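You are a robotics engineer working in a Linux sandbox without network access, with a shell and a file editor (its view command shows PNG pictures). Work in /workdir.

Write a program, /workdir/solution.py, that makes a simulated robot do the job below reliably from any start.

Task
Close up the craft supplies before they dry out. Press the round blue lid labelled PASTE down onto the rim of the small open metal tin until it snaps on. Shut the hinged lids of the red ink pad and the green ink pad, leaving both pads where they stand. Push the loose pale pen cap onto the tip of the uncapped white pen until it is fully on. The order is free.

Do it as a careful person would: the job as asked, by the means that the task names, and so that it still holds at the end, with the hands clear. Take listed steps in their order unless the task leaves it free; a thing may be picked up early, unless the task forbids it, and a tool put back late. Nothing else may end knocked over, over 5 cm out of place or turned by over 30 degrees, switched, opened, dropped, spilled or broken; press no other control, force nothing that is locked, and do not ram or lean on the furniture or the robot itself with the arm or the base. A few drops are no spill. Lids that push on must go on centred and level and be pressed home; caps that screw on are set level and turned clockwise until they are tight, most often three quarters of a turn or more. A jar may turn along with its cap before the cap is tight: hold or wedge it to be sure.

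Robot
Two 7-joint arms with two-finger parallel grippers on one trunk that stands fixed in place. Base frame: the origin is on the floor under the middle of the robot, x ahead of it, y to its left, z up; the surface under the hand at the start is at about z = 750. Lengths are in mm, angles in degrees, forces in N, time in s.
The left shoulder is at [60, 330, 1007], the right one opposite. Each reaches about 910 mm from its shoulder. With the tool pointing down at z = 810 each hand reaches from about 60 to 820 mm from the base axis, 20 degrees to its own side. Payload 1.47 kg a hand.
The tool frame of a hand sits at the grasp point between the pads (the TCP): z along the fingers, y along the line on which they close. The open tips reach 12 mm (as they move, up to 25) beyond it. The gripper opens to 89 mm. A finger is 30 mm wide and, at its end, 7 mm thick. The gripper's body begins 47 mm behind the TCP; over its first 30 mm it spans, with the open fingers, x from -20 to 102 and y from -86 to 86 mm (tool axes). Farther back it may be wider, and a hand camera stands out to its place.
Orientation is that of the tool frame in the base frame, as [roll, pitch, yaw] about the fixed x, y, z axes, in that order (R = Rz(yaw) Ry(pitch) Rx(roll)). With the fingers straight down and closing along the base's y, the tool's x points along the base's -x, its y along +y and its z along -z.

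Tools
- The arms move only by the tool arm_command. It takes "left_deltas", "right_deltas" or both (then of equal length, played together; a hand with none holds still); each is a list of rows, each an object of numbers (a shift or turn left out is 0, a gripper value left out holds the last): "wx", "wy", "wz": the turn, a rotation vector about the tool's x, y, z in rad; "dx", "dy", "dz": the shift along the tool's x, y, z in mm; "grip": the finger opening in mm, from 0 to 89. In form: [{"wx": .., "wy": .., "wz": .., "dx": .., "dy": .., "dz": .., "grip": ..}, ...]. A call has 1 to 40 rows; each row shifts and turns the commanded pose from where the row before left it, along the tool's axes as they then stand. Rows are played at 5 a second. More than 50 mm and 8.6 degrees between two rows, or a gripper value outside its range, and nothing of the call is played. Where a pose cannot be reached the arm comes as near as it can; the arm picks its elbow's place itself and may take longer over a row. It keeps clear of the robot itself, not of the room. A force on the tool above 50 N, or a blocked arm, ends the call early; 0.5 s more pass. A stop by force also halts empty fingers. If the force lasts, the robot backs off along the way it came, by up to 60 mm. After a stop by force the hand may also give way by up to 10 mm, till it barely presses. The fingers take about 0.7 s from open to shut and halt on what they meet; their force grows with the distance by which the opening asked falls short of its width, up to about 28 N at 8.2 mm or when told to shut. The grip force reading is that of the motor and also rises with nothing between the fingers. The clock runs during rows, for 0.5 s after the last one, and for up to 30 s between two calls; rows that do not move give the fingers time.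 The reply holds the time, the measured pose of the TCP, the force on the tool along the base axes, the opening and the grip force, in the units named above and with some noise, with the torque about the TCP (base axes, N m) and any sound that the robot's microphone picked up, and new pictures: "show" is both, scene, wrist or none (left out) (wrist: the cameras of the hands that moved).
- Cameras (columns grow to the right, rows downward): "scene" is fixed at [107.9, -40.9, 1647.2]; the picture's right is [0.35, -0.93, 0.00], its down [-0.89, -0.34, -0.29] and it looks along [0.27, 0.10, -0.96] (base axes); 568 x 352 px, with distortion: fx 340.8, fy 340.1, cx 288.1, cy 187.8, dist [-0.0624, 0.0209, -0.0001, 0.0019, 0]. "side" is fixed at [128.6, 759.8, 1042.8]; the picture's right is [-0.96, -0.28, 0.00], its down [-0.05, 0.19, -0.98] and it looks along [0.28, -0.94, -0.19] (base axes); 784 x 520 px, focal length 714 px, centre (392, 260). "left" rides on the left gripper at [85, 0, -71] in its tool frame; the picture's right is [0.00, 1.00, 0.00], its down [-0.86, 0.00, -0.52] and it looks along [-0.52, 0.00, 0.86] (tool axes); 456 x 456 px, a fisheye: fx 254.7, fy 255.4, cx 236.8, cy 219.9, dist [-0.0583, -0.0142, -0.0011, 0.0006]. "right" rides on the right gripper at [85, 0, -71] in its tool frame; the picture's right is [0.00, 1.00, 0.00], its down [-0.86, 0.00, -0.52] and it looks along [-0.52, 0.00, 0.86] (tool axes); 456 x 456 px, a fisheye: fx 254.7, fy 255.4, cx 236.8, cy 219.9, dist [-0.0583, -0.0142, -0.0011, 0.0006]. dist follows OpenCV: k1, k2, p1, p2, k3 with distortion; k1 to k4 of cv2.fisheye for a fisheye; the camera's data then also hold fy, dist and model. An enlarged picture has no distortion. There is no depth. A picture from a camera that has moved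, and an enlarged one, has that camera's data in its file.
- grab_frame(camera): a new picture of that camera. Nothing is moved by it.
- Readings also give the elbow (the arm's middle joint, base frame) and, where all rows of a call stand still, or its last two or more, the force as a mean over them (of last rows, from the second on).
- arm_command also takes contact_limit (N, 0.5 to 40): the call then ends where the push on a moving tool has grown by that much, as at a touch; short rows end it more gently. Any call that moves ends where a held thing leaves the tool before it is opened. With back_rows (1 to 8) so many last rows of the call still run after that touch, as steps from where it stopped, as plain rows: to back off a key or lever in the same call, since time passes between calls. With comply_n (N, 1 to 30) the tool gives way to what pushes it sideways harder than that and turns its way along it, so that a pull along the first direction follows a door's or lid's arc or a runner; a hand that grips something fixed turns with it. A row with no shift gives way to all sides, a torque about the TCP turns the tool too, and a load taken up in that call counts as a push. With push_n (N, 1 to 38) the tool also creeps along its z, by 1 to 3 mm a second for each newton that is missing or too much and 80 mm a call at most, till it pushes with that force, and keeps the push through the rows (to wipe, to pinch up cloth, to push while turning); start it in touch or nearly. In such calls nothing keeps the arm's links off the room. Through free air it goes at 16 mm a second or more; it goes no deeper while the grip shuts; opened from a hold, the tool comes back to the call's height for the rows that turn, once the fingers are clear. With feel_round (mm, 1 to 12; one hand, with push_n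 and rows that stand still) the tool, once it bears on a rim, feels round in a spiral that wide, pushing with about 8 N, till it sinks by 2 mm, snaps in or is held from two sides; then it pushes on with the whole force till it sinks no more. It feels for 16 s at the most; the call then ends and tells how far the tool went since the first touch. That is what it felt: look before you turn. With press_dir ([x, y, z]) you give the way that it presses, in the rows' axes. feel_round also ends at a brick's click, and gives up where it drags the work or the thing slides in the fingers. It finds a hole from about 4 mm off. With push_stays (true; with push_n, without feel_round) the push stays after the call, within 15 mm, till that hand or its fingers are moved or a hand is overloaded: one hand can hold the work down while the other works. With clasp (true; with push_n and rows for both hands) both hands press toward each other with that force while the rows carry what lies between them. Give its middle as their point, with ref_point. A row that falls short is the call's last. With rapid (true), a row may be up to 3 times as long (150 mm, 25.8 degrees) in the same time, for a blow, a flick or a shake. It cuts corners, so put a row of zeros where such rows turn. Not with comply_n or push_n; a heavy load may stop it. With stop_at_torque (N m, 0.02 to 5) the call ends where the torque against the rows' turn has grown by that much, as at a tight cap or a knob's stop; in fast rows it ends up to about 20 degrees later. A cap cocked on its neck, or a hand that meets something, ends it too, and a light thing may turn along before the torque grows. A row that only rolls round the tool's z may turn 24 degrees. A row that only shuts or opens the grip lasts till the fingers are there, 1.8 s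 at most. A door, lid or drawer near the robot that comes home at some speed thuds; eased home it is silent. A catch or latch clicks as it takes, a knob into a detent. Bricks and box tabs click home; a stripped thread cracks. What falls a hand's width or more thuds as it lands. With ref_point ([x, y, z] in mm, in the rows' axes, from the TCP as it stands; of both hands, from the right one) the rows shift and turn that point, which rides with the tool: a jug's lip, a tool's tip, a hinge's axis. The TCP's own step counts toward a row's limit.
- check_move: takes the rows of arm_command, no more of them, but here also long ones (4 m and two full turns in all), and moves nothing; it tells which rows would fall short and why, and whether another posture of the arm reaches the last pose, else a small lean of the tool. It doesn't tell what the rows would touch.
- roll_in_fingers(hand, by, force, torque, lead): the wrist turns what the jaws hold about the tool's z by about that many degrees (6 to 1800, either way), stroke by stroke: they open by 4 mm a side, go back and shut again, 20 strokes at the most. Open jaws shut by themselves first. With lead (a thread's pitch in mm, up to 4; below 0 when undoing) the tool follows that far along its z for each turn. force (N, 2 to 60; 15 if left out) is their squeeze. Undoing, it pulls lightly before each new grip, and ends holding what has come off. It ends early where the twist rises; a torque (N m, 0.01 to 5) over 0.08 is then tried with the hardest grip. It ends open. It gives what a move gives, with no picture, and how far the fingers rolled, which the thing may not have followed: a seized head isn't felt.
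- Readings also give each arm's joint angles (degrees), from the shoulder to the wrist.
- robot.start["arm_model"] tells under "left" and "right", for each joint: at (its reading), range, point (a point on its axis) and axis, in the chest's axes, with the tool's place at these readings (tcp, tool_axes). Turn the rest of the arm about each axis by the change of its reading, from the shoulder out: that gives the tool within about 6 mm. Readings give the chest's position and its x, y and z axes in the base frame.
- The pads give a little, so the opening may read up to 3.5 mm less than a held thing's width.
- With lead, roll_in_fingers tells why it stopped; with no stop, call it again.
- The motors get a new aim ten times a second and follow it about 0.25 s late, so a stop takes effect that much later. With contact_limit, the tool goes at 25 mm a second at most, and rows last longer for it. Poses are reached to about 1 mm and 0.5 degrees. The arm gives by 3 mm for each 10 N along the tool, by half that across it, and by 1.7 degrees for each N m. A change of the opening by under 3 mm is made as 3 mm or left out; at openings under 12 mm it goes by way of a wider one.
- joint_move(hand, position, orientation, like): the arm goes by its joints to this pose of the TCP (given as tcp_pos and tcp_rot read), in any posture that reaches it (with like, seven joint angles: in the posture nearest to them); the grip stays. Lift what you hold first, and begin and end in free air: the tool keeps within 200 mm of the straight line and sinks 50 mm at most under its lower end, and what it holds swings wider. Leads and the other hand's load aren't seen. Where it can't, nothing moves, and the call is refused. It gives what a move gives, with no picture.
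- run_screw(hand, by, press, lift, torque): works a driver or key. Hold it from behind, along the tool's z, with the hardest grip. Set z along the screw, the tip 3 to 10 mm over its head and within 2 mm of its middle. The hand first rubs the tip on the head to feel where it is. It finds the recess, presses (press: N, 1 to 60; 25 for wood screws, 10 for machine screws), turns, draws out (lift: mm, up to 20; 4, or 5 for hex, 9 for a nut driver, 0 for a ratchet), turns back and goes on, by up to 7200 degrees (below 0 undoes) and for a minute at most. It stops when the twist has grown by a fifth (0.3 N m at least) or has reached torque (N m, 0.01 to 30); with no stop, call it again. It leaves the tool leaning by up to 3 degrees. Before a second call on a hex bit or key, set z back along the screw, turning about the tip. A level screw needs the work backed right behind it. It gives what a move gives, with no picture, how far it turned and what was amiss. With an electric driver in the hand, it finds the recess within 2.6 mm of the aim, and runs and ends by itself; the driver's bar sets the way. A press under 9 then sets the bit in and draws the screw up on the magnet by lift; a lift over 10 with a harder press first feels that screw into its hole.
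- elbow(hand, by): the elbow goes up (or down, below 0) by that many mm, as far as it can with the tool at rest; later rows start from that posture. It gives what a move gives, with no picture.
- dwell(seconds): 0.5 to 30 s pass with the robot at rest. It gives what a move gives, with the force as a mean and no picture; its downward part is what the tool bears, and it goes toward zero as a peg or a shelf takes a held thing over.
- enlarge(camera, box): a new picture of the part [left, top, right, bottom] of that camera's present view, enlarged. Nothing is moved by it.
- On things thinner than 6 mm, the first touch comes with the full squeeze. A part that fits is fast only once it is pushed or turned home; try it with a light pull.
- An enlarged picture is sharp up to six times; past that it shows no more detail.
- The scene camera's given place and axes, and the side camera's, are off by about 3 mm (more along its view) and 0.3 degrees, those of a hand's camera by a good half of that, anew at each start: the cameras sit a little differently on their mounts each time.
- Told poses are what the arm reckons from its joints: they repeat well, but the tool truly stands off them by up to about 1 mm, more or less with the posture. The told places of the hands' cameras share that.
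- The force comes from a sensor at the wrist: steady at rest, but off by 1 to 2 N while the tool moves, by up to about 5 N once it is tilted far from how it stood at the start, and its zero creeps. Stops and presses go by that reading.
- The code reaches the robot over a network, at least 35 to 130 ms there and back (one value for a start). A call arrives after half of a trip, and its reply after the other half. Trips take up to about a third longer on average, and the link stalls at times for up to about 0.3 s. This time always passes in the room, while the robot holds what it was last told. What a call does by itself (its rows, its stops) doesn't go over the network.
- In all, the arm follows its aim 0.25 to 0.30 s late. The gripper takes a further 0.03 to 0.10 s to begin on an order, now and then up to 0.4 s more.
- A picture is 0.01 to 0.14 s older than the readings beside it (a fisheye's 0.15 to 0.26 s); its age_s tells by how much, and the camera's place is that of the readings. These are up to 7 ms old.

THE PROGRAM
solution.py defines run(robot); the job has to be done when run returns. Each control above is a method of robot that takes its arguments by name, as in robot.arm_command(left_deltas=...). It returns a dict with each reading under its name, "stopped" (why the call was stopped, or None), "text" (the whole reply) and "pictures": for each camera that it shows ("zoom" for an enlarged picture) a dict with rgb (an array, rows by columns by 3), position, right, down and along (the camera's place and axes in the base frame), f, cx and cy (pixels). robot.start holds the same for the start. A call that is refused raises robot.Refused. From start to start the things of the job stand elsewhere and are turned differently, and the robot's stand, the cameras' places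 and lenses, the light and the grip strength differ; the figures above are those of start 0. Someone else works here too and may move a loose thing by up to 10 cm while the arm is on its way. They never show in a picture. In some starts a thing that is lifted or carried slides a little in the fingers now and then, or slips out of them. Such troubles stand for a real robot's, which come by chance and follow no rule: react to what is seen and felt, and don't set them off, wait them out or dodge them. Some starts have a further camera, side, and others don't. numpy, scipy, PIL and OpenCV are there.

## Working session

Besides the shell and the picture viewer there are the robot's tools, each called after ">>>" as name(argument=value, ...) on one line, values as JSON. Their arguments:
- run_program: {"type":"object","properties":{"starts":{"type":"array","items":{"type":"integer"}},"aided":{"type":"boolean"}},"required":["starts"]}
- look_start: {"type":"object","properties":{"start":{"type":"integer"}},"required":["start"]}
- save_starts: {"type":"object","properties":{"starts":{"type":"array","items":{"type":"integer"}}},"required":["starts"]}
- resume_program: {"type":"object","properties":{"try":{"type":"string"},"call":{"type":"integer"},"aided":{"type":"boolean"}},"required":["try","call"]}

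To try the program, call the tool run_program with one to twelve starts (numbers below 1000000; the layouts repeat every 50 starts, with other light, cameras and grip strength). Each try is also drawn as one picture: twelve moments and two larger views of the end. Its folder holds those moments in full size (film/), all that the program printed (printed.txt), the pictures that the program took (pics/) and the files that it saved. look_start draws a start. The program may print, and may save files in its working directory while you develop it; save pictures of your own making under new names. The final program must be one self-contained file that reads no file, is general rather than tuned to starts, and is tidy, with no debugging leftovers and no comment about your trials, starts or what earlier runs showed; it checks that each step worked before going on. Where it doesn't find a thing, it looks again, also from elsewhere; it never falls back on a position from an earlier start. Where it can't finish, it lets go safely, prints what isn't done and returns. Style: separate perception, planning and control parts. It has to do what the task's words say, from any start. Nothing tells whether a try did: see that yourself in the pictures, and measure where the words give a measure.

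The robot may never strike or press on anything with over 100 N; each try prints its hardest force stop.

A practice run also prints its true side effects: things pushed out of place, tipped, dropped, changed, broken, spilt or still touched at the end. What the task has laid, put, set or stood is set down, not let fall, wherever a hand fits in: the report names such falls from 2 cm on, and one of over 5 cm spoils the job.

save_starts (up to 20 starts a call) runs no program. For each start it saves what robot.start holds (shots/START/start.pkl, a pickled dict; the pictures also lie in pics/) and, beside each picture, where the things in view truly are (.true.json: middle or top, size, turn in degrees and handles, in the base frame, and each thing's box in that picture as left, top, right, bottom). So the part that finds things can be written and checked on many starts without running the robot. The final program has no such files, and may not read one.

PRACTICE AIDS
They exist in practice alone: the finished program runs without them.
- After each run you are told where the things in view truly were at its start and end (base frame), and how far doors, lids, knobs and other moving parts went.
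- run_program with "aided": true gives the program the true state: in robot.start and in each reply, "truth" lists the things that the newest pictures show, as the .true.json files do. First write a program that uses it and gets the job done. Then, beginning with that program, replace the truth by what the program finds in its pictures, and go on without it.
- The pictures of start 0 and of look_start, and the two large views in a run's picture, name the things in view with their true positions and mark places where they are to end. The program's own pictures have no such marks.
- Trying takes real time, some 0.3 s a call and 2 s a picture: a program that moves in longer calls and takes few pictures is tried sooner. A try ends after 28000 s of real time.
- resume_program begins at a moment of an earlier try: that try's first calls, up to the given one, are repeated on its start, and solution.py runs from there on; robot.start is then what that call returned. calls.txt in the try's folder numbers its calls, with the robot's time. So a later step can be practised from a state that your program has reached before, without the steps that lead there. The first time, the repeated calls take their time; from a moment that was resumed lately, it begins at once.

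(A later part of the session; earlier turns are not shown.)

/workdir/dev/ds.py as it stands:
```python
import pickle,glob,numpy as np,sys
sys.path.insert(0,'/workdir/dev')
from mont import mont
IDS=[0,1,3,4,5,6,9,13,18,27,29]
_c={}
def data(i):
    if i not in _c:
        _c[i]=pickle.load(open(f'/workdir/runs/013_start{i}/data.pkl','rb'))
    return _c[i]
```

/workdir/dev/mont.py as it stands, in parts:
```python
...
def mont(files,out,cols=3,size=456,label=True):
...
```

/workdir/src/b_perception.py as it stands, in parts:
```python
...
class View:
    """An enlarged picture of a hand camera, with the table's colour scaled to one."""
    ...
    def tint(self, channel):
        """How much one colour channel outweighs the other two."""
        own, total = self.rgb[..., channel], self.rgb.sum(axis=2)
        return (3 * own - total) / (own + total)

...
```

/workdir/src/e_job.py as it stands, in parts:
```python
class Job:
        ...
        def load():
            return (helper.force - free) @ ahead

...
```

```bash
cd /workdir && head -c 22000 runs/014_start1/printed.txt
```

```text
#1 4s L travel<park<take<look              [379.8, 400.3, 959.9] y-159.7 F[0.1, -0.1, 0.1] w88.8 q[-12, -28, 0, 144, 0, 64, 8] 
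#2 5s L move<travel<park<take              [380.0, 399.8, 959.9] y-160.3 F[-0.2, -0.2, -0.1] w88.8 
#3 9s R travel<look<survey                 [397.8, -250.3, 1059.1] y179.9 F[-0.1, -0.2, -0.3] w88.8 q[13, -26, 0, 127, 0, 79, 13] 
#4 10s R move<travel<look<survey            [399.5, -249.8, 1058.8] y-180.0 F[0.0, 0.1, -0.3] w88.8 
   MOUNT None
#7 13s R travel<look<survey                 [638.7, -250.2, 1059.0] y-180.0 F[0.0, -0.1, 0.0] w88.8 q[10, 23, -3, 72, 1, 85, 7] 
#8 14s R move<travel<look<survey            [638.4, -250.1, 1058.7] y-180.0 F[0.0, -0.1, -0.3] w88.8 
   MOUNT [ 87.47119067  -0.33295656 -73.03363286]
#11 18s R travel<look<survey                 [399.1, -0.8, 1059.0] y-180.0 F[-0.1, -0.2, -0.1] w88.8 q[32, -1, 12, 103, 0, 78, 44] 
#12 20s R move<travel<look<survey            [397.9, 0.6, 1059.2] y-180.0 F[0.2, -0.2, -0.1] w88.8 
#14 24s R travel<park<take<look              [380.4, -399.2, 960.4] y160.0 F[0.1, 0.0, 0.1] w88.8 q[-12, -28, 0, 144, 0, 64, 8] 
#15 26s R move<travel<park<take              [380.0, -401.0, 959.4] y160.0 F[0.0, 0.0, -0.1] w88.8 
#16 29s L travel<look<survey                 [561.2, -0.8, 1058.6] y0.0 F[0.0, 0.1, -0.1] w88.8 q[22, 28, 17, 66, -8, 88, -142] 
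#17 30s L move<travel<look<survey            [561.8, 0.4, 1059.5] y0.2 F[-0.1, 0.1, 0.1] w88.8 
   MOUNT [ 84.32663971  -0.46696123 -72.33692746]
#20 35s L travel<look<survey                 [398.2, 250.2, 1059.3] y179.9 F[-0.2, -0.2, 0.1] w88.8 q[12, -26, 1, 126, 1, 79, 13] 
#21 36s L move<travel<look<survey            [398.4, 250.1, 1059.4] y179.8 F[0.0, -0.1, 0.0] w88.8 
#23 39s L travel<look<survey                 [638.6, 250.4, 1058.9] y179.9 F[-0.2, 0.2, 0.2] w88.8 q[9, 22, -1, 72, 1, 85, 7] 
#24 40s L move<travel<look<survey            [638.4, 250.0, 1058.9] y179.8 F[-0.1, 0.0, 0.3] w88.8 
   LEADS red pad [([440.0, 193.0], 0.9), ([700.0, 410.0], 0.86), ([663.0, 426.0], 0.43)]
   LEADS green pad [([438.0, -246.0], 0.85), ([698.0, 415.0], 0.75)]
   LEADS lid [([470.0, -70.0], 0.99)]
   LEADS tin [([352.0, 188.0], 0.7), ([250.0, -68.0], 0.44), ([250.0, 66.0], 0.44)]
   LEADS pen [([441.0, 8.0], 0.78), ([399.0, 16.0], 0.6), ([484.0, -2.0], 0.52)]
   LEADS cap [([370.0, -147.0], 0.55), ([768.0, 328.0], 0.42), ([464.0, -230.0], 0.41)]
#26 44s L travel<park<take<look              [379.8, 400.2, 959.7] y-159.8 F[0.0, 0.0, 0.2] w88.8 q[-12, -28, 0, 145, 0, 63, 8] 
#27 45s L move<travel<park<take              [379.9, 400.0, 960.7] y-160.4 F[-0.1, 0.1, 0.0] w88.8 
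#28 47s R travel<look<locate<shut_pad        [401.7, -307.6, 932.1] y-119.9 F[-0.5, 0.0, -0.1] w88.8 q[5, -22, -1, 145, -1, 58, -56] 
#29 48s R move<travel<look<locate            [401.8, -309.2, 932.0] y-120.0 F[-0.2, 0.1, -0.1] w88.8 
   v030 MEASURE green pad [438.0, -246.0, 763.0] -> [440.3, -239.9, 763.0] y0.2 s0.89 o95 ov0 n[0.0, 0.0]  T[440.0, -240.0, 756.0] y-90.0 t0
#31 51s R travel<shut_pad                    [515.9, -239.1, 930.2] y-180.0 F[-0.4, 0.0, -0.1] w88.8 q[8, 2, 3, 122, 0, 57, 11] 
#32 52s R move<travel<shut_pad               [515.5, -240.7, 865.1] y-179.4 F[-0.4, 0.0, 0.0] w88.8 
#33 53s R grip<shut_pad                      [515.5, -240.6, 865.0] y-179.4 F[-0.2, -0.1, 0.0] w30.0 
#34 59s R move<shut_pad                      [441.5, -239.4, 805.0] y-179.4 F[0.0, -0.1, -0.3] w30.0 
#35 60s R move<shut_pad                      [424.2, -240.3, 812.5] y-179.4 F[-0.2, -0.1, -0.1] w30.0 
#36 62s R shift<touch_down<shut_pad          [424.5, -240.2, 799.0] y-179.4 F[0.1, -0.1, 0.0] w30.0 
#37 64s R shift<touch_down<shut_pad          [424.5, -239.9, 795.4] y-179.4 F[0.2, -0.2, 1.0] w30.0 CONTACT
#38 65s R shift<bears<touch_down<shut_pad    [424.5, -239.9, 795.1] y-179.4 F[-0.2, -0.2, 2.0] w30.0 
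#39 66s R shift<press<shut_pad               [424.7, -240.0, 794.6] y-179.4 F[-0.7, -0.2, 4.0] w30.0 
#40 66s R shift<press<shut_pad               [424.8, -240.0, 794.3] y-179.4 F[-0.9, -0.3, 4.7] w30.0 
#41 68s R shift<press<shut_pad               [425.1, -239.9, 793.9] y-179.4 F[0.1, 0.4, 5.4] w30.0 
#42 68s R shift<press<shut_pad               [424.7, -239.9, 792.1] y-179.4 F[0.1, 0.5, 5.0] w30.0 
#43 70s R shift<press<shut_pad               [424.6, -239.9, 791.3] y-179.4 F[0.4, 0.6, 4.9] w30.0 heard: click
#44 70s R shift<press<shut_pad               [424.6, -240.0, 790.8] y-179.4 F[-0.5, 0.3, 7.6] w30.0 
#45 72s R shift<press<shut_pad               [423.6, -240.1, 792.9] y-179.4 F[0.2, 0.0, -0.3] w30.0 
#46 73s R shift<rise<lift_clear<travel       [423.8, -240.0, 850.0] y-179.4 F[-0.3, 0.1, -0.4] w30.0 
#47 74s R move<lift_clear<travel<look        [423.6, -240.2, 930.0] y-179.4 F[-0.2, 0.1, -0.1] w30.0 
#48 76s R travel<look<locate<shut_pad        [377.4, -204.1, 931.7] y149.7 F[-0.3, -0.1, -0.1] w30.0 q[20, -23, 1, 145, 0, 58, 52] 
#49 76s R move<travel<look<locate            [377.7, -202.9, 932.8] y150.3 F[-0.3, 0.1, -0.3] w30.0 
#50 78s R grip<look<locate<shut_pad          [377.6, -203.3, 932.3] y150.3 F[0.0, -0.1, -0.1] w88.8 
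   v051 MEASURE green pad [440.0, -240.0, 763.0] -> [437.9, -241.0, 763.0] y-179.6 s0.74 o1 ov0 n[0.0, 0.0]  T[438.0, -240.0, 756.0] y-89.0 t0
#52 80s R travel<park<take<look              [379.7, -400.3, 960.5] y160.0 F[0.0, 0.4, 0.1] w88.8 q[-12, -28, 0, 144, 0, 64, 8] 
#53 82s R move<travel<park<take              [379.8, -399.8, 959.2] y160.0 F[-0.3, 0.2, 0.0] w88.8 
#54 83s L travel<look<locate<shut_pad        [403.3, 255.2, 931.8] y119.6 F[-0.2, 0.3, 0.2] w88.8 q[15, -20, -2, 143, -1, 57, -47] 
#55 84s L move<travel<look<locate            [403.7, 256.2, 931.5] y120.3 F[-0.3, 0.1, 0.1] w88.8 
   v056 MEASURE red pad [440.0, 193.0, 763.0] -> [440.5, 199.0, 763.0] y0.0 s0.91 o95 ov0 n[0.0, 0.0]  T[440.0, 200.0, 756.0] y-90.0 t0
#57 87s L travel<shut_pad                    [516.0, 199.1, 930.2] y-180.0 F[0.0, 0.0, 0.1] w88.8 q[11, 3, 5, 120, 0, 57, 16] 
#58 88s L move<travel<shut_pad               [516.0, 199.1, 865.2] y-180.0 F[-0.2, 0.2, 0.1] w88.8 
#59 90s L grip<shut_pad                      [516.1, 199.1, 865.4] y-180.0 F[-0.1, 0.1, 0.1] w29.6 
#60 96s L move<shut_pad                      [441.5, 198.9, 804.8] y-180.0 F[-0.1, 0.0, 0.3] w29.6 
#61 97s L move<shut_pad                      [423.8, 198.8, 812.3] y-180.0 F[0.0, -0.1, 0.1] w29.6 
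#62 98s L shift<touch_down<shut_pad          [424.3, 198.9, 798.1] y-180.0 F[0.0, 0.1, 0.2] w29.6 
#63 100s L shift<touch_down<shut_pad          [424.8, 198.6, 795.6] y-180.0 F[0.1, 0.1, 1.3] w29.6 CONTACT
#64 101s L shift<press<shut_pad               [424.0, 198.5, 795.0] y-180.0 F[-0.2, 0.2, 2.7] w29.6 
#65 102s L shift<press<shut_pad               [424.8, 199.2, 794.5] y-180.0 F[-0.7, -0.8, 4.0] w29.6 
#66 103s L shift<press<shut_pad               [424.6, 199.1, 792.4] y-180.0 F[-0.8, 0.3, 4.3] w29.6 
#67 104s L shift<press<shut_pad               [425.4, 198.9, 791.7] y-180.0 F[-1.3, 0.5, 4.4] w29.6 heard: click
#68 105s L shift<press<shut_pad               [425.5, 198.4, 791.4] y-180.0 F[0.5, -0.5, 4.4] w29.6 
#69 106s L shift<press<shut_pad               [424.3, 198.6, 793.5] y-180.0 F[-0.2, -0.1, -0.1] w29.6 
#70 107s L shift<rise<lift_clear<travel       [424.4, 198.5, 850.2] y-180.0 F[-0.2, 0.0, 0.0] w29.6 
#71 108s L move<lift_clear<travel<look        [424.7, 197.6, 930.2] y-180.0 F[-0.2, -0.2, -0.1] w29.6 
#72 110s L travel<look<locate<shut_pad        [404.2, 261.5, 931.6] y119.8 F[0.1, -0.5, 0.0] w29.6 q[13, -21, -2, 144, 0, 57, -49] 
#73 111s L move<travel<look<locate            [404.5, 261.5, 932.7] y120.3 F[0.0, 0.0, 0.1] w29.6 
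#74 113s L grip<look<locate<shut_pad          [404.8, 262.0, 932.8] y120.4 F[-0.2, 0.1, 0.2] w88.4 
   v075 MEASURE red pad [440.0, 199.0, 763.0] -> [440.5, 199.0, 763.0] y-180.0 s0.81 o6 ov0 n[0.0, 0.0]  T[439.0, 200.0, 756.0] y-90.0 t0
#76 115s L travel<park<take<look              [379.4, 400.5, 960.6] y-159.7 F[-0.3, -0.2, 0.0] w88.4 q[-12, -28, -1, 144, 0, 64, 8] 
#77 116s L move<travel<park<take              [380.8, 399.9, 959.4] y-160.4 F[-0.1, -0.3, 0.0] w88.4 
#78 119s R travel<look<locate<close_tin       [328.8, 145.3, 930.7] y-120.1 F[0.0, 0.0, -0.1] w88.8 q[59, 16, 2, 102, 0, 62, 1] 
#79 121s R move<travel<look<locate            [327.5, 147.9, 870.9] y-120.1 F[0.1, 0.2, 0.1] w88.8 
   v080 MEASURE tin [352.0, 188.0, 772.0] -> [351.1, 189.4, 772.0] y0.0 s0.79 o0 ov0 n[0.0, 0.0]  T[351.0, 189.0, 761.0] y-42.0 t0
#81 123s R move<lift_clear<travel<look        [327.5, 147.8, 930.0] y-120.1 F[0.1, -0.1, -0.2] w88.8 
#82 125s R travel<look<locate<locate_lid      [456.4, -79.8, 929.8] y-139.7 F[-0.2, 0.1, 0.0] w88.8 q[41, 2, -9, 121, 0, 57, -8] 
#83 127s R move<travel<look<locate            [457.9, -81.5, 855.8] y-140.2 F[0.0, 0.2, -0.3] w88.8 
   v084 MEASURE lid [470.0, -70.0, 757.0] -> [469.3, -72.0, 758.0] y0.0 s0.94 o0 ov0 n[-3.4, -2.9]  T[470.0, -70.0, 754.0] y-90.0 t0
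#85 128s R move<travel<grasp<put_lid_on       [469.6, -72.9, 800.0] y-140.2 F[0.2, 0.1, 0.1] w88.8 
#86 131s R shift<touch_down<grasp<put_lid_on  [469.1, -72.2, 769.7] y-140.2 F[0.0, 0.1, -0.3] w88.8 
#87 133s R shift<touch_down<grasp<put_lid_on  [469.6, -72.1, 762.0] y-140.2 F[0.2, 0.0, 0.0] w88.8 CONTACT
#88 134s R shift<bears<touch_down<grasp       [469.6, -72.1, 762.1] y-140.2 F[0.1, 0.1, 0.0] w88.8 
#89 135s R shift<touch_down<grasp<put_lid_on  [469.4, -72.2, 762.0] y-140.2 F[0.3, 0.2, 0.2] w88.8 CONTACT
#90 136s R shift<bears<touch_down<grasp       [469.4, -72.2, 762.0] y-140.2 F[0.1, 0.1, 0.0] w88.8 
#91 137s R shift<touch_down<grasp<put_lid_on  [469.5, -72.2, 762.0] y-140.2 F[-0.1, 0.1, 0.5] w88.8 CONTACT
#92 138s R shift<bears<touch_down<grasp       [469.5, -72.2, 762.0] y-140.2 F[0.0, 0.2, 0.1] w88.8 
While closing the paste tin: the fingers didn't come down beside the lid.
#93 140s R shift<rise<release<let_go          [469.3, -72.8, 819.5] y-140.2 F[0.2, 0.0, -0.3] w88.8 
#94 141s R shift<rise<lift_clear<let_go       [468.7, -73.2, 850.4] y-140.2 F[0.0, 0.3, -0.3] w88.8 
#95 142s R move<lift_clear<let_go             [468.6, -72.4, 929.9] y-140.2 F[0.2, 0.2, -0.3] w88.8 
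#96 144s R travel<look<locate<close_tin       [328.1, 146.6, 930.2] y-120.1 F[0.2, 0.0, -0.3] w88.8 q[59, 16, 2, 102, -1, 62, 1] 
#97 146s R move<travel<look<locate            [325.7, 148.3, 871.2] y-120.1 F[0.0, 0.0, -0.4] w88.8 
   v098 MEASURE tin [351.0, 189.0, 772.0] -> [351.2, 189.9, 772.0] y0.0 s0.81 o0 ov0 n[0.0, 0.0]  T[351.0, 189.0, 761.0] y-42.0 t0
#99 147s R move<lift_clear<travel<look        [325.5, 147.9, 930.0] y-120.1 F[0.0, 0.2, -0.2] w88.8 
#100 149s R travel<look<locate<locate_lid      [456.1, -80.5, 930.3] y-140.1 F[0.1, 0.1, 0.0] w88.8 q[40, 2, -8, 121, 0, 57, -8] 
#101 151s R move<travel<look<locate            [457.2, -84.8, 856.4] y-140.1 F[0.0, -0.2, -0.3] w88.8 
   v102 MEASURE lid [469.0, -72.0, 758.0] -> [468.4, -71.7, 758.2] y0.0 s0.93 o0 ov0 n[-3.5, -2.8]  T[470.0, -70.0, 754.0] y-90.0 t0
#103 153s R move<travel<grasp<put_lid_on       [468.4, -71.6, 800.2] y-139.6 F[0.1, 0.0, -0.3] w88.8 
#104 155s R shift<touch_down<grasp<put_lid_on  [468.3, -72.4, 768.5] y-139.6 F[0.2, 0.1, -0.3] w88.8 
#105 158s R shift<touch_down<grasp<put_lid_on  [468.8, -71.9, 762.1] y-139.6 F[-0.4, -0.3, 0.4] w88.8 CONTACT
#106 158s R shift<bears<touch_down<grasp       [468.8, -71.8, 762.2] y-139.6 F[-0.4, 0.0, 0.2] w88.8 
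#107 160s R shift<touch_down<grasp<put_lid_on  [468.9, -71.8, 762.1] y-139.6 F[-0.4, -0.2, 0.4] w88.8 CONTACT
#108 160s R shift<bears<touch_down<grasp       [469.1, -71.7, 762.0] y-139.6 F[-0.3, -0.4, 1.8] w88.8 
#109 162s R move<grasp<put_lid_on<close_tin    [468.2, -72.2, 770.0] y-140.2 F[0.0, 0.1, -0.4] w88.8 
#110 163s R grip<close_on<grasp<put_lid_on     [468.3, -72.1, 770.1] y-140.2 F[0.0, 0.3, -0.2] w67.7 
#111 165s R move<carry<put_lid_on<close_tin    [468.0, -71.9, 804.9] y-140.2 F[0.2, 0.0, -0.3] w67.7 
#112 166s R turn_to<carry<put_lid_on<close_tin [467.3, -72.1, 804.6] y-160.0 F[0.1, 0.1, -0.4] w67.7 
#113 170s R move<carry<put_lid_on<close_tin    [274.5, 162.6, 804.2] y-159.9 F[0.2, -0.1, -0.3] w67.7 
   v114 MEASURE tin [351.0, 190.0, 772.0] -> [350.1, 188.8, 772.0] y0.0 s0.79 o0 ov0 n[0.0, 0.0]  T[351.0, 189.0, 761.0] y-42.0 t0
#115 171s R move<carry<put_lid_on<close_tin    [274.7, 162.4, 804.4] y-159.9 F[0.2, 0.0, -0.3] w67.7 
#116 173s R move<carry<put_lid_on<close_tin    [350.4, 188.9, 804.5] y-159.9 F[0.1, 0.1, -0.6] w67.7 
   v117 HELD [350.4, 188.9, 792.7] [352.1, 189.5, 793.7] y0.0 s0.74 o0 ov0 n[0.1, 0.1]  T[353.0, 190.0, 789.0] y-110.0 t0
#118 174s R move<centre_lid<put_lid_on<close_tin [348.3, 187.9, 796.9] y-160.0 F[0.2, 0.3, -0.3] w67.7 
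   v119 HELD [348.2, 187.9, 785.1] [350.0, 188.6, 786.2] y0.0 s0.83 o0 ov0 n[0.4, -0.2]  T[350.0, 189.0, 781.0] y-110.0 t1
#120 175s R shift<touch_down<put_lid_on<close_tin [348.4, 188.0, 792.0] y-160.0 F[0.5, 0.2, -0.4] w67.7 
#121 177s R shift<touch_down<put_lid_on<close_tin [348.8, 188.6, 787.5] y-160.0 F[0.2, 0.1, 0.4] w67.7 CONTACT
#122 178s R shift<bears<touch_down<put_lid_on  [348.9, 188.6, 787.5] y-160.0 F[0.5, 0.2, 0.4] w67.7 
#123 179s R shift<touch_down<put_lid_on<close_tin [348.9, 188.6, 787.5] y-160.0 F[0.3, 0.0, 1.0] w67.7 CONTACT
#124 180s R shift<put_lid_on<close_tin         [349.0, 188.5, 787.3] y-160.0 F[0.0, -0.3, 3.3] w67.7 
#125 181s R grip<put_lid_on<close_tin          [348.5, 188.0, 785.6] y-160.0 F[0.5, 0.2, -0.1] w79.9 
#126 183s R shift<rise<travel<look             [348.8, 187.6, 860.6] y-160.0 F[0.2, 0.2, 0.0] w79.9 
#127 184s R move<travel<look<locate            [335.2, 183.6, 874.9] y-160.0 F[0.2, 0.1, 0.1] w79.9 
#128 185s R grip<look<locate<locate_lid        [335.2, 183.7, 874.9] y-160.0 F[0.1, 0.1, 0.1] w88.8 
   v129 MEASURE lid [350.0, 189.0, 776.0] -> [349.5, 188.4, 775.5] y0.0 s0.93 o0 ov0 n[-3.8, -1.3]  T[351.0, 190.0, 772.0] y-110.0 t0
#130 186s R move<travel<close_tin              [349.0, 188.7, 825.8] y-160.0 F[0.1, 0.3, -0.1] w88.8 
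#131 187s R grip<close_tin                     [348.8, 188.0, 825.5] y-160.0 F[0.2, 0.3, -0.4] w0.0 
#132 189s R shift<touch_down<close_tin         [348.6, 188.1, 806.9] y-160.0 F[0.3, 0.3, -0.1] w0.0 
#133 191s R shift<touch_down<close_tin         [349.0, 188.6, 800.5] y-160.0 F[0.2, 0.2, 0.6] w0.0 CONTACT
#134 192s R shift<bears<touch_down<close_tin   [349.0, 188.6, 800.5] y-160.0 F[0.2, 0.3, 0.4] w0.0 
#135 194s R shift<touch_down<close_tin         [349.0, 188.6, 800.5] y-160.0 F[0.0, 0.1, 0.4] w0.0 CONTACT
#136 194s R shift<bears<touch_down<close_tin   [349.1, 188.7, 800.5] y-160.0 F[0.2, 0.4, 0.2] w0.0 
#137 196s R shift<touch_down<close_tin         [348.9, 188.4, 800.5] y-160.0 F[0.2, 0.3, 0.3] w0.0 CONTACT
#138 196s R shift<bears<touch_down<close_tin   [349.0, 188.4, 800.5] y-160.0 F[0.2, 0.2, 0.1] w0.0 
While closing the paste tin: the tin wasn't under the fingers.
#139 198s R shift<rise<release<let_go          [349.0, 188.3, 819.4] y-160.0 F[0.3, 0.3, 0.0] w0.0 
#140 199s R shift<rise<lift_clear<let_go       [348.7, 187.9, 849.6] y-160.0 F[0.2, 0.2, -0.3] w0.0 
#141 200s R move<lift_clear<let_go             [349.1, 188.1, 930.6] y-160.0 F[0.2, 0.1, -0.1] w0.0 
#142 201s R move<travel<look<locate            [334.5, 182.8, 874.4] y-160.0 F[0.3, 0.1, 0.3] w0.0 
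#143 203s R grip<look<locate<locate_lid        [334.4, 182.6, 874.1] y-160.0 F[0.1, 0.1, 0.0] w88.4 
   v144 MEASURE lid [350.0, 188.0, 775.0] -> [349.3, 188.1, 775.4] y0.0 s0.91 o0 ov0 n[-3.7, -1.5]  T[351.0, 190.0, 772.0] y-110.0 t0
#145 204s R move<travel<close_tin              [349.6, 187.7, 825.4] y-160.0 F[0.2, 0.1, -0.3] w88.4 
#146 205s R grip<close_tin                     [349.6, 188.0, 825.3] y-160.0 F[0.2, 0.1, -0.3] w0.0 
#147 207s R shift<touch_down<close_tin         [349.3, 187.8, 806.8] y-160.0 F[0.2, 0.3, -0.2] w0.0 
#148 209s R shift<touch_down<close_tin         [349.8, 189.1, 800.5] y-160.0 F[0.3, 0.1, 0.2] w0.0 CONTACT
#149 210s R shift<bears<touch_down<close_tin   [349.4, 188.0, 800.5] y-160.0 F[0.2, 0.0, -0.2] w0.0 
#150 211s R shift<touch_down<close_tin         [349.5, 188.3, 800.5] y-160.0 F[0.1, 0.1, 0.4] w0.0 CONTACT
#151 212s R shift<bears<touch_down<close_tin   [349.5, 188.3, 800.5] y-160.0 F[0.2, 0.0, 0.1] w0.0 
#152 213s R shift<touch_down<close_tin         [349.6, 188.6, 800.6] y-160.0 F[0.3, 0.1, 0.4] w0.0 CONTACT
#153 214s R shift<bears<touch_down<close_tin   [349.7, 188.6, 800.6] y-160.0 F[0.2, 0.2, 0.3] w0.0 
While closing the paste tin: the tin wasn't under the fingers.
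#154 215s R shift<rise<release<let_go          [349.6, 188.1, 819.3] y-160.0 F[0.0, 0.3, -0.2] w0.0 
#155 217s R shift<rise<lift_clear<let_go       [349.3, 187.5, 849.6] y-160.0 F[0.2, 0.1, -0.3] w0.0 
#156 218s R move<lift_clear<let_go             [349.4, 188.2, 930.8] y-160.1 F[0.2, 0.4, -0.2] w0.0 
#157 219s R move<travel<look<locate            [333.6, 182.6, 874.3] y-160.0 F[0.2, 0.1, -0.2] w0.0 
#158 221s R grip<look<locate<locate_lid        [333.7, 182.5, 874.2] y-160.0 F[0.2, 0.3, -0.1] w88.8 
   v159 MEASURE lid [349.0, 188.0, 775.0] -> [349.7, 188.5, 775.7] y0.0 s0.92 o0 ov0 n[-3.8, -1.3]  T[351.0, 190.0, 772.0] y-110.0 t0
#160 222s R move<travel<close_tin              [349.5, 188.3, 825.1] y-160.0 F[0.3, 0.1, -0.2] w88.8 
#161 223s R grip<close_tin                     [349.5, 188.3, 825.3] y-160.0 F[0.3, 0.1, -0.2] w0.0 
#162 225s R shift<touch_down<close_tin         [349.6, 188.4, 806.9] y-160.0 F[0.2, 0.4, -0.1] w0.0 
#163 227s R shift<touch_down<close_tin         [350.0, 188.9, 800.3] y-160.0 F[0.1, 0.2, 0.5] w0.0 CONTACT
#164 228s R shift<bears<touch_down<close_tin   [350.2, 188.3, 800.4] y-160.0 F[-0.1, 0.2, 1.8] w0.0 
#165 229s R shift<press<close_tin              [350.3, 188.6, 800.3] y-160.0 F[-0.2, -0.3, 3.5] w0.0 
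#166 230s R shift<press<close_tin              [350.4, 188.6, 800.3] y-160.0 F[-0.1, 0.2, 4.6] w0.0 
#167 231s R shift<press<close_tin              [350.4, 188.7, 800.2] y-160.0 F[-0.6, -0.6, 6.3] w0.0 
#168 232s R shift<press<close_tin              [350.4, 188.8, 800.2] y-160.0 F[-1.1, -1.5, 8.0] w0.0 
#169 233s R shift<press<close_tin              [350.0, 188.8, 800.1] y-160.0 F[-1.5, -2.2, 9.8] w0.0 
#170 234s R shift<press<close_tin              [350.0, 188.7, 800.1] y-160.0 F[-1.2, -1.4, 10.5] w0.0 
#171 235s R shift<press<close_tin              [350.0, 188.8, 800.0] y-160.0 F[-1.4, -2.1, 12.0] w0.0 
#172 236s R shift<press<close_tin              [350.1, 188.9, 799.9] y-160.0 F[-2.5, -3.8, 15.4] w0.0 
#173 237s R shift<press<close_tin              [350.2, 188.8, 799.9] y-160.0 F[-3.0, -2.7, 16.5] w0.0 
#174 238s R shift<press<close_tin              [350.3, 188.9, 799.9] y-160.0 F[-3.5, -3.4, 18.1] w0.0 
#175 239s R shift<press<close_tin              [350.3, 189.0, 799.8] y-160.0 F[-3.9, -4.3, 19.7] w0.0 
#176 240s R shift<press<close_tin              [350.3, 188.9, 799.8] y-160.0 F[-3.5, -3.6, 20.4] w0.0 
#177 241s R shift<press<close_tin              [350.4, 189.0, 799.7] y-160.0 F[-4.1, -4.2, 22.1] w0.0 
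#178 242s R shift<press<close_tin              [350.3, 188.9, 799.6] y-159.9 F[-3.7, -3.4, 23.0] w0.0 
#179 243s R shift<press<close_tin              [350.0, 188.7, 798.6] y-159.9 F[-4.0, -4.1, 24.9] w0.0 heard: snap
#180 244s R shift<press<close_tin              [350.0, 188.7, 798.5] y-159.9 F[-4.5, -5.0, 26.6] w0.0 
#181 245s R shift<press<close_tin              [349.8, 187.4, 799.1] y-160.0 F[0.6, 3.0, 7.9] w0.0 
#182 247s R shift<rise<travel<look             [349.2, 184.7, 854.3] y-160.0 F[0.4, 0.1, 0.1] w0.0 
#183 248s R move<travel<look<locate            [334.1, 182.7, 874.4] y-160.1 F[0.4, 0.2, -0.1] w0.0 
#184 249s R grip<look<locate<close_tin         [334.2, 182.7, 874.2] y-160.1 F[0.4, 0.1, -0.1] w88.8 
   v185 MEASURE lid [350.0, 188.0, 776.0] -> [349.4, 185.5, 774.3] y0.0 s0.93 o0 ov0 n[-3.8, -1.7]  T[351.0, 187.0, 771.0] y-110.0 t0
#186 251s R move<lift_clear<travel<park        [334.7, 182.6, 930.4] y-160.1 F[0.1, 0.3, -0.3] w88.8 
#187 253s R travel<park<take<look              [379.6, -400.0, 960.0] y159.9 F[0.3, 0.2, 0.0] w88.8 q[-12, -28, 0, 144, 0, 64, 8] 
#188 254s R move<travel<park<take              [380.8, -400.1, 960.1] y159.9 F[0.2, 0.3, -0.1] w88.8 
#189 258s L travel<look<locate<locate_pen      [456.0, 3.8, 930.1] y-12.1 F[-0.1, 0.1, 0.0] w88.4 q[36, 10, 4, 110, -1, 59, -152] 
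#190 259s L move<travel<look<locate            [455.1, 5.2, 898.0] y-11.9 F[-0.1, -0.4, 0.0] w88.4 
   v191 MEASURE pen [441.0, 8.0, 754.0] -> [444.3, 7.6, 754.5] y-11.4 s0.75 o0 ov0 n[0.0, 0.0]  T[446.0, 7.0, 754.0] y-102.0 t90
#192 261s L move<lift_clear<travel<park        [455.5, 4.5, 930.7] y-12.0 F[-0.2, -0.4, -0.1] w88.4 
#193 264s L travel<park<take<look              [380.1, 400.6, 959.8] y-160.1 F[-0.2, -0.3, 0.1] w88.4 q[-13, -28, 0, 144, 0, 63, 7] 
#194 265s L move<travel<park<take              [380.0, 399.0, 959.7] y-159.7 F[-0.2, -0.2, 0.2] w88.4 
#195 268s R travel<look<locate<locate_pen      [430.3, 9.7, 930.0] y168.6 F[0.2, 0.1, -0.1] w88.8 q[41, 8, 2, 113, 0, 59, 54] 
#196 269s R move<travel<look<locate            [428.9, 10.7, 898.4] y168.6 F[0.2, 0.2, -0.2] w88.8 
   v197 MEASURE pen [444.0, 8.0, 754.0] -> [444.9, 6.6, 754.5] y-11.4 s0.73 o0 ov0 n[0.0, 0.0]  T[446.0, 7.0, 754.0] y-102.0 t90
#198 271s R move<lift_clear<travel<look        [429.6, 10.9, 930.5] y168.6 F[0.1, 0.2, 0.0] w88.8 
#199 274s R travel<look<locate<bring_cap       [370.5, -145.7, 929.7] y90.2 F[0.2, 0.2, -0.3] w88.8 q[28, -19, 3, 142, 1, 56, 120] 
#200 275s R move<travel<look<locate            [370.5, -146.7, 849.5] y89.7 F[0.1, 0.2, 0.0] w88.8 
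   v201 MEASURE cap [370.0, -147.0, 755.0] -> [370.0, -146.2, 755.0] y90.0 s0.72 o0 ov0 n[0.0, 0.0]  T[371.0, -145.0, 755.0] y-180.0 t90
#202 277s R move<travel<grasp<bring_cap        [369.9, -154.6, 812.8] y90.2 F[0.3, 0.3, -0.1] w88.8 
#203 278s R grip<grasp<bring_cap<cap_pen       [370.4, -153.4, 812.9] y90.2 F[0.1, 0.2, -0.1] w21.5 
#204 280s R shift<touch_down<grasp<bring_cap   [369.9, -154.1, 782.5] y90.2 F[0.2, 0.1, -0.1] w21.5 
#205 283s R shift<touch_down
```

```bash
cd /workdir && cat src/b_perception.py
```

```text
# --------------------------------------------------------------------------------------
# Perception
# --------------------------------------------------------------------------------------

COLOUR = {"red pad": 0, "green pad": 1, "lid": 2}
SEEN_AT = {"red pad": 13.0, "green pad": 13.0, "lid": 7.0, "tin": TIN_HEIGHT,
           "pen": 4.5, "cap": 5.0}      # height of the outline over the table
PROFILE = {                             # half outlines: (along the axis, radius)
    "pen": ((-66.5, 0), (-66.3, 2), (-65, 3.7), (-62, 4.4), (23.5, 4.4), (23.6, 4), (51, 4),
            (63.5, 1.3), (63.6, 0)),
    "cap": ((-25, 0), (-25, 3.2), (-23.5, 4.2), (-19, 4.8), (25, 4.8), (25.1, 0)),
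    "tin": tuple((29 * np.cos(a), 29 * np.sin(a)) for a in np.linspace(np.pi, 0, 60)),
}
FINGER_EDGES = (                        # silhouette of a finger; y counts from its pad
    ((15, 3.5, 10.3), (15, 6.5, 10.3)), ((-10, 1.05, 12), (10, 1.05, 12)),
    ((-15, 0.35, -15), (-15, 0.35, 7)), ((15, 7.8, 9), (15, 7.8, 3)))


class View:
    """An enlarged picture of a hand camera, with the table's colour scaled to one."""

    def __init__(self, picture, position, axes, mount, opening):
        rgb = picture["rgb"].astype(np.float32) + 4
        grey = rgb.mean(axis=2)
        self.rgb = rgb / np.median(rgb[grey >= np.median(grey)], axis=0)
        self.grey = self.rgb.mean(axis=2)
        self.origin = position + axes @ mount
        self.axes = axes @ CAMERA_AXES
        self.focal = picture["f"]
        self.middle = np.array([picture["cx"], picture["cy"]]) - 0.5
        rows, columns = (np.indices(grey.shape) - self.middle[::-1, None, None]) / self.focal
        tips = (np.array([15, 0, tip_reach(opening)]) - mount) @ CAMERA_AXES
        between_fingers = (np.abs(columns) < (opening / 2 - 5) / 125) & (rows < 0.55)
        self.clear = (rows < tips[1] / tips[2] - 0.015) | between_fingers

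    def project(self, points):
        local = (points - self.origin) @ self.axes
        return self.middle + self.focal * local[..., :2] / np.maximum(local[..., 2:], 1.0)

    def tint(self, channel):
        """How much one colour channel outweighs the other two."""
        own, total = self.rgb[..., channel], self.rgb.sum(axis=2)
        return (3 * own - total) / (own + total)

    def from_above(self, image, points, step):
        """Resample an image on a level grid; also tell where the table is in sight."""
        pixels = self.project(points).astype(np.float32)
        depth = max((points.mean(axis=(0, 1)) - self.origin) @ self.axes[:, 2], 50.0)
        blur = 0.4 * step * self.focal / depth
        if blur > 0.5:
            image = cv2.GaussianBlur(image, (0, 0), blur)
        seen = cv2.remap(self.clear.astype(np.uint8), pixels, None, cv2.INTER_NEAREST) > 0
        return cv2.remap(image, pixels, None, cv2.INTER_LINEAR,
                         borderMode=cv2.BORDER_REPLICATE), seen


def level_grid(centre, yaw, half_length, half_width, step):
    """Points of a level grid whose columns run along the yaw."""
    along, across = (step * np.arange(-int(h / step), int(h / step) + 1)
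                     for h in (half_length, half_width))
    return centre + along[None, :, None] * heading(yaw) + across[:, None, None] * heading(yaw + 90)


def correlate(image, kernel):
    return cv2.filter2D(image.astype(np.float32), -1, kernel.astype(np.float32),
                        borderType=cv2.BORDER_CONSTANT)


def peak(values):
    return np.unravel_index(np.argmax(values), values.shape)


def fit_edges(image, outline, guess, reaches):
    """Fit a model to the steps where the image falls across its outline.

    outline(parameters) gives pixels and their outward normals.  Returns the parameters
    and the share of the outline that lies on such a step.
    """
    for reach in reaches:
        pixels, normals = outline(guess)
        offsets = np.arange(-reach, reach + 0.1, 0.25)
        probes = pixels[:, None] + offsets[None, :, None] * normals[:, None]
        profiles = ndimage.map_coordinates(image, [probes[..., 1], probes[..., 0]],
                                           order=1, mode="nearest")
        falls = -4 * ndimage.gaussian_filter1d(profiles, 4, axis=1, order=1)
        edges = pixels + offsets[falls.argmax(axis=1), None] * normals
        fit = optimize.least_squares(lambda p: ((outline(p)[0] - edges) * normals).sum(axis=1),
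                                     guess, loss="cauchy", f_scale=max(0.7, reach / 5))
        guess = fit.x
    return guess, float(np.mean((np.abs(fit.fun) < 1.5) & (falls.max(axis=1) > 0.025)))


def normals_of(pixels, ahead):
    tangents = ahead - pixels
    return tangents[:, ::-1] * (1, -1) / np.linalg.norm(tangents, axis=1, keepdims=True)


def fit_camera_mount(view, opening):
    """The camera's true place on the hand, from a view given in tool axes; or None."""
    points, ahead = [], []
    for side in (-1, 1):
        for start, end in np.array(FINGER_EDGES, float):
            start, end = ((corner + (0, opening / 2, 0)) * (1, side, 1) for corner in (start, end))
            points.append(np.linspace(start, end, 8))
            ahead.append(points[-1] + 0.02 * side * (end - start))
    points, ahead = np.vstack(points), np.vstack(ahead)

    def outline(shift):
        pixels = view.project(points - shift)
        return pixels, normals_of(pixels, view.project(ahead - shift))

    shift, share = fit_edges(-view.grey, outline, np.zeros(3), (14, 6, 3))
    return CAMERA_MOUNT + shift if share > 0.75 and np.linalg.norm(shift) < 9 else None


@lru_cache(maxsize=None)
def outline_distance(profile, step, margin):
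    """Signed distance from a thing's outline, on a grid around it."""
    half = np.array(profile)
    polygon = np.vstack([half, half[::-1] * (1, -1)]).astype(np.float32)
    grid = level_grid(np.zeros(3), 0, *(np.abs(half).max(axis=0) + margin), step)
    return np.array([[-cv2.pointPolygonTest(polygon, (x, y), True) for x, y, _ in row]
                     for row in grid.tolist()], np.float32)


def turned(kernel, yaw):
    size = int(np.hypot(*kernel.shape)) | 1
    middle = (np.array(kernel.shape[::-1]) - 1) / 2
    matrix = cv2.getRotationMatrix2D(tuple(middle), -yaw, 1)
    matrix[:, 2] += size // 2 - middle
    return cv2.warpAffine(kernel.astype(np.float32), matrix, (size, size))


def pale_likeness(view, name, grid, step):
    """Pale things on the pale table show by the shade around them."""
    logs, seen = view.from_above(np.log(view.rgb), grid, step)
    detail = (logs - cv2.GaussianBlur(logs, (0, 0), 15 / step)) * seen[..., None]
    shade = detail.mean(axis=2)
    energy = shade ** 2 + 4 * detail.var(axis=2)
    fade, margin, yaws = {"tin": (7, 16, [0]), "pen": (3, 12, range(0, 180, 4)),
                          "cap": (3, 12, range(0, 180, 10))}[name]
    distance = outline_distance(PROFILE[name], step, margin)
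    support = distance < margin
    model = cv2.GaussianBlur(np.where(distance > 0, -np.exp(-distance / fade), np.float32(0.1)),
                             (0, 0), 1 / step)
    model = (model - model[support].mean()) * support
    model /= np.linalg.norm(model)
    maps = []
    for yaw in yaws:
        spread = correlate(energy + 0.02 ** 2 + 0.05 * ~seen, turned(support, yaw))
        maps.append(correlate(shade, turned(model, yaw)) / np.sqrt(np.maximum(spread, 1e-3)))
    return np.max(maps, axis=0) * seen, np.array(yaws)[np.argmax(maps, axis=0)]


def coloured_likeness(view, name, grid, step):
    """The lid and the pads show as patches of one colour with none of it around."""
    tint, seen = view.from_above(view.tint(COLOUR[name]), grid, step)
    radius = np.linalg.norm(level_grid(np.zeros(3), 0, 64, 64, step), axis=2)
    inner, outer = ((radius > 24) & (radius < 33), (radius > 42) & (radius < 50)) if name == "lid" \
        else (radius < 30, (radius > 54) & (radius < 64))
    likeness = correlate((tint > 0.2) & seen, inner / inner.sum() - outer / outer.sum())
    return likeness * seen, np.zeros(seen.shape)


def spot(view, name, around, half):
    """The likeliest places of a thing within a square, best first."""
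    step = 1.5
    grid = level_grid(around, 0, half + 80, half + 80, step)
    likeness, yaws = (coloured_likeness if name in COLOUR else pale_likeness)(view, name, grid, step)
    likeness[np.abs(grid - around)[..., :2].max(axis=2) > half] = 0
    places = []
    while len(places) < 3 and likeness.max() > 0.3:
        best = peak(likeness)
        places.append(Place(grid[best], float(yaws[best]), float(likeness[best])))
        likeness[np.linalg.norm(grid - grid[best], axis=2) < 40] = 0
    return places


def match_outline(view, profile, guess, yaws, slack):
    """Slide and turn the outline of a pale thing onto the fine edges of a close view."""
    step = 0.25
    distance = outline_distance(profile, step, 1.0)
    weight = np.exp(-(distance / 0.3) ** 2)
    outward = np.dstack(np.gradient(distance, step))
    model = (-outward * weight[..., None] / weight.sum()).astype(np.float32)
    half_length, half_width = np.array(distance.shape[::-1]) // 2 * step + slack
    logs, best = np.log(view.grey), None
    for yaw in yaws:
        grid = level_grid(guess.centre, yaw, half_length, half_width, step)
        image, seen = view.from_above(logs, grid, step)
        fine = cv2.GaussianBlur(image, (0, 0), 0.3 / step) - 0.6 * cv2.GaussianBlur(image, (0, 0), 1.2 / step)
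        slope = np.dstack(np.gradient(fine, step)) * seen[..., None]
        slope /= np.sqrt((slope ** 2).sum(axis=2, keepdims=True) + 0.04 ** 2)
        scores = cv2.matchTemplate(slope.astype(np.float32), model, cv2.TM_CCORR)
        row, column = peak(scores)
        if best is None or scores[row, column] > best.score:
            best = Place(grid[row + len(model) // 2, column + model.shape[1] // 2],
                         float(wrap(yaw)), float(scores[row, column]))
    return best


def capped_profile(overlap):
    """Half outline of the pen with its cap so far over the tip."""
    mouth = PEN_HALF - overlap
    pen = [point for point in PROFILE["pen"] if point[0] < mouth - 1]
    cap = [(mouth + CAP_HALF - along, radius) for along, radius in PROFILE["cap"][-2::-1]]
    return tuple(pen + [(mouth - 0.1, pen[-1][1])] + cap)


def measure_pen(view, guess, capped_yaw=None):
    """The bare pen or, given the way it last pointed, the pen with or without its cap."""
    near = np.arange(-4, 4.1, 1)
    found = match_outline(view, PROFILE["pen"], guess, guess.yaw + np.r_[near, near + 180], 16)
    yaw = found.yaw
    if capped_yaw is not None:
        yaw += 180 * (abs(wrap(yaw - capped_yaw)) > 90)
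        for overlap in np.arange(CAP_HOME, 7, -3):
            capped = match_outline(view, capped_profile(overlap), guess, yaw + near[3:6], 32)
            if capped.score > found.score:
                found = replace(capped, overlap=overlap)
    profile = capped_profile(found.overlap) if found.overlap else PROFILE["pen"]
    fine = match_outline(view, profile, found, found.yaw + near / 5, 2)
    return replace(fine, overlap=found.overlap) if fine.score > 0.5 else None


def measure_cap(view, guess):
    """The cap; which end is its mouth shows by the dark bore in the end that faces the camera."""
    away = guess.yaw + 180 * (heading(guess.yaw) @ (guess.centre - view.origin) < 0)
    near = np.arange(-9, 9.1, 1)
    found = match_outline(view, PROFILE["cap"], guess, away + near, 8)
    face = np.array([(0, 0), (2, 0), (-2, 0), (0, 2), (0, -2)]) @ [heading(found.yaw + 90), UP]
    ends = np.array([found.along(-CAP_HALF + shift) + face for shift in np.arange(-3, 3.1, 0.5)])
    pixels = view.project(ends)
    darkest = ndimage.map_coordinates(view.grey, [pixels[..., 1], pixels[..., 0]], order=1,
                                      mode="nearest").mean(axis=1).min()
    if darkest < 0.5:
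        found = replace(found, yaw=wrap(found.yaw + 180))
    return found if found.score > 0.5 else None


def circle(count=90):
    angles = np.linspace(0, 2 * np.pi, count, endpoint=False)
    return np.stack([np.cos(angles), np.sin(angles), 0 * angles], axis=1)


def measure_tin(view, guess):
    """The tin, by the thin rim at which its even paste ends."""
    ring = circle()
    inside = view.project(guess.centre + 18 * ring).round().astype(int).clip(0, len(view.grey) - 1)
    paste = np.median(view.grey[inside[:, 1], inside[:, 0]])
    image = -np.minimum(np.abs(np.log(view.grey / paste)), 0.25) * 2

    def outline(shift):
        pixels = view.project(guess.centre + (*shift[:2], 0) + (28.8 + shift[2]) * ring)
        return pixels, normals_of(pixels, np.roll(pixels, 1, axis=0))

    guess = match_outline(view, PROFILE["tin"], guess, [0], 6)
    shift, share = fit_edges(image, outline, np.zeros(3), (5, 3))
    found = Place(guess.centre + (*shift[:2], 0), 0.0, share)
    return found if share > 0.6 and abs(shift[2]) < 1.2 else None


def measure_lid(view, guess):
    """The middle of the lid's top and its axis, wherever it is, from its blue silhouette."""
    ring = circle()
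    wall_seen = ((view.origin - guess.centre - LID_RADIUS * ring) * ring).sum(axis=1) > 0
    edge = np.where(wall_seen[:, None], LID_RADIUS * ring - LID_HEIGHT * UP,
                    (LID_RADIUS - 0.2) * ring - 0.9 * UP)
    ahead = edge + 0.1 * np.cross(ring, UP)

    def outline(pose):
        tilt = turn(*pose[3:], 0).T if len(pose) > 3 else np.eye(3)
        pixels = view.project(pose[:3] + edge @ tilt)
        return pixels, normals_of(pixels, view.project(pose[:3] + ahead @ tilt))

    blue = view.tint(COLOUR["lid"])
    pose, _ = fit_edges(blue, outline, guess.centre, (45, 20))
    pose, share = fit_edges(blue, outline, np.r_[pose, 0, 0], (20, 8, 3))
    return Place(pose[:3], 0.0, share, normal=turn(*pose[3:], 0)[:, 2]) if share > 0.6 else None


def box_corners(low, high):
    return np.array([(x, y, z) for x in (low[0], high[0]) for y in (low[1], high[1])
                     for z in (low[2], high[2])], float)


def draw_pad(view, pose, shape):
    """Paint a pad as the view would show it at half size: 1 case, 2 felt, 3 label."""
    x, y, yaw, opening = pose
    depth, width = PAD_DEPTH / 2, PAD_WIDTH / 2
    hinge = np.array([depth, 0, PAD_HINGE_HEIGHT])
    swing, spin = turn(0, opening, 0), turn(0, 0, yaw)
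    lid = box_corners((-PAD_DEPTH, -width, 0), (0, width, PAD_LID_THICKNESS))
    parts = [box_corners((-depth, -width, 0), (depth, width, PAD_HINGE_HEIGHT)),
             box_corners((-23, -35, PAD_HINGE_HEIGHT), (23, 35, SEEN_AT["red pad"])),
             hinge + lid @ swing.T]
    if ((view.origin - (x, y, TABLE)) @ spin - hinge) @ swing[:, 2] > PAD_LID_THICKNESS:
        parts.append(parts[2][1::2])
    canvas = np.zeros(shape, np.uint8)
    for corners, paint in zip(parts, (1, 2, 1, 3)):
        pixels = (view.project(corners @ spin.T + (x, y, TABLE)) - 0.5) / 2
        cv2.fillConvexPoly(canvas, cv2.convexHull((pixels * 16).astype(np.int32)), paint, shift=4)
    return canvas


def measure_pad(view, name, guess):
    """A pad's place and the angle of its lid, by painting a pad over the picture."""
    tint = view.tint(COLOUR[name])
    felt, label = np.clip((tint - 0.1) / 0.15, 0, 1), np.clip((tint - 0.03) / 0.08, 0, 1)
    case = np.clip((0.55 - view.grey) / 0.15, 0, 1) * (1 - felt)
    worth = np.dstack([0 * case, 2 * case - 1, 2 * felt - 1, 1.9 * label - 1]) * view.clear[..., None]
    worth = cv2.resize(worth, None, fx=0.5, fy=0.5, interpolation=cv2.INTER_AREA)

    def gain(pose):
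        canvas = draw_pad(view, pose, worth.shape[:2])
        return np.take_along_axis(worth, canvas[..., None], axis=2).sum()

    def climb(pose, sizes):
        best = gain(pose)
        for size in sizes:
            moves = np.vstack([np.diag([1.0, 1, 1, 3]), -np.diag([1.0, 1, 1, 3])]) * size
            while True:
                tries = [np.r_[p[:3], np.clip(p[3], 0, 130)] for p in pose + moves]
                gains = [gain(p) for p in tries]
                if max(gains) <= best:
                    break
                pose, best = tries[int(np.argmax(gains))], max(gains)
        return best, pose

    rough = [climb(np.array([*guess.centre[:2], yaw, opening]), (6,))
             for yaw in range(0, 360, 45) for opening in (0, 90)]
    rough.sort(key=lambda fit: -fit[0])
    best, pose = max((climb(pose, (3, 1, 0.4)) for _, pose in rough[:4]), key=lambda fit: fit[0])
    share = best / max(np.count_nonzero(draw_pad(view, pose, worth.shape[:2])), 1)
    found = Place(at_height(pose, guess.centre[2]), wrap(pose[2]), share, opening=pose[3])
    return found if share > 0.45 else None


def measure(view, name, expected, capped_yaw=None):
    """The exact place of a thing that a close view shows near where it is expected, or None."""
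    for guess in spot(view, name, expected, 45)[:2]:
        if name in PADS:
            found = measure_pad(view, name, guess)
        elif name == "pen":
            found = measure_pen(view, guess, capped_yaw)
        else:
            found = {"lid": measure_lid, "tin": measure_tin, "cap": measure_cap}[name](view, guess)
        if found:
            return found
    return None


def find_clutter(view, grid, step):
    """Where the table isn't bare: edges, colours and dark patches; and where it is in sight."""
    logs, seen = view.from_above(np.log(view.rgb), grid, step)
    logs = cv2.GaussianBlur(logs, (0, 0), 0.7)
    shade = logs.mean(axis=2)
    bend = np.abs(cv2.GaussianBlur(shade, (0, 0), 3.5 / step) - shade)
    return (bend > 0.022) | (logs.std(axis=2) > 0.07) | (shade < -0.75), seen
```

```bash
cd /workdir && cat dev/h.py && cat > /tmp/t1.py <<'E'
exec(open('/workdir/dev/h.py').read())
import pickle
ims=[]
for n in (84,129,185,119):
    a=pickle.load(open('runs/014_start1/v%03d.pkl'%n,'rb')); v=View(*a)
    ims.append(a[0]['rgb'].copy())
    ims.append(cv2.cvtColor((np.clip(v.tint(2),0,1)*255).astype(np.uint8),cv2.COLOR_GRAY2RGB))
mont(ims,'/tmp/m.png',4,450)
E
python3 /tmp/t1.py
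```

```text
import sys,time; sys.path.insert(0,'/workdir/dev')
from ds import *
import glob
for f in sorted(glob.glob('/workdir/src/[a-c]_*.py')): exec(compile(open(f).read(),f,'exec'))
np.set_printoptions(precision=2,suppress=True,linewidth=200)
_m={}
def mount(i,h):
    if (i,h) not in _m:
        z=data(i)[1]['fingers_'+h]; _m[i,h]=fit_camera_mount(View(z,np.zeros(3),np.eye(3),CAMERA_MOUNT,z['w']),z['w'])
    return _m[i,h]
def view(i,tag):
    z=data(i)[1][tag]; return View(z,*z['tcp'],mount(i,z['hand']),z['w'])
exec(open('/workdir/dev/tab.py').read())
def truth(i):
    _,tin,off=[v for v in TAB.values() if v[0]==i][0]; o=np.array(off+[0.])
    return {'tin':np.array(tin+[772.]),'lid':o+[470,-70,759],'pen':o+[446,7.3,754.5],'cap':o+[371,-145,755],'red pad':o+[440,200,763],'green pad':o+[440,-240,763]}
```

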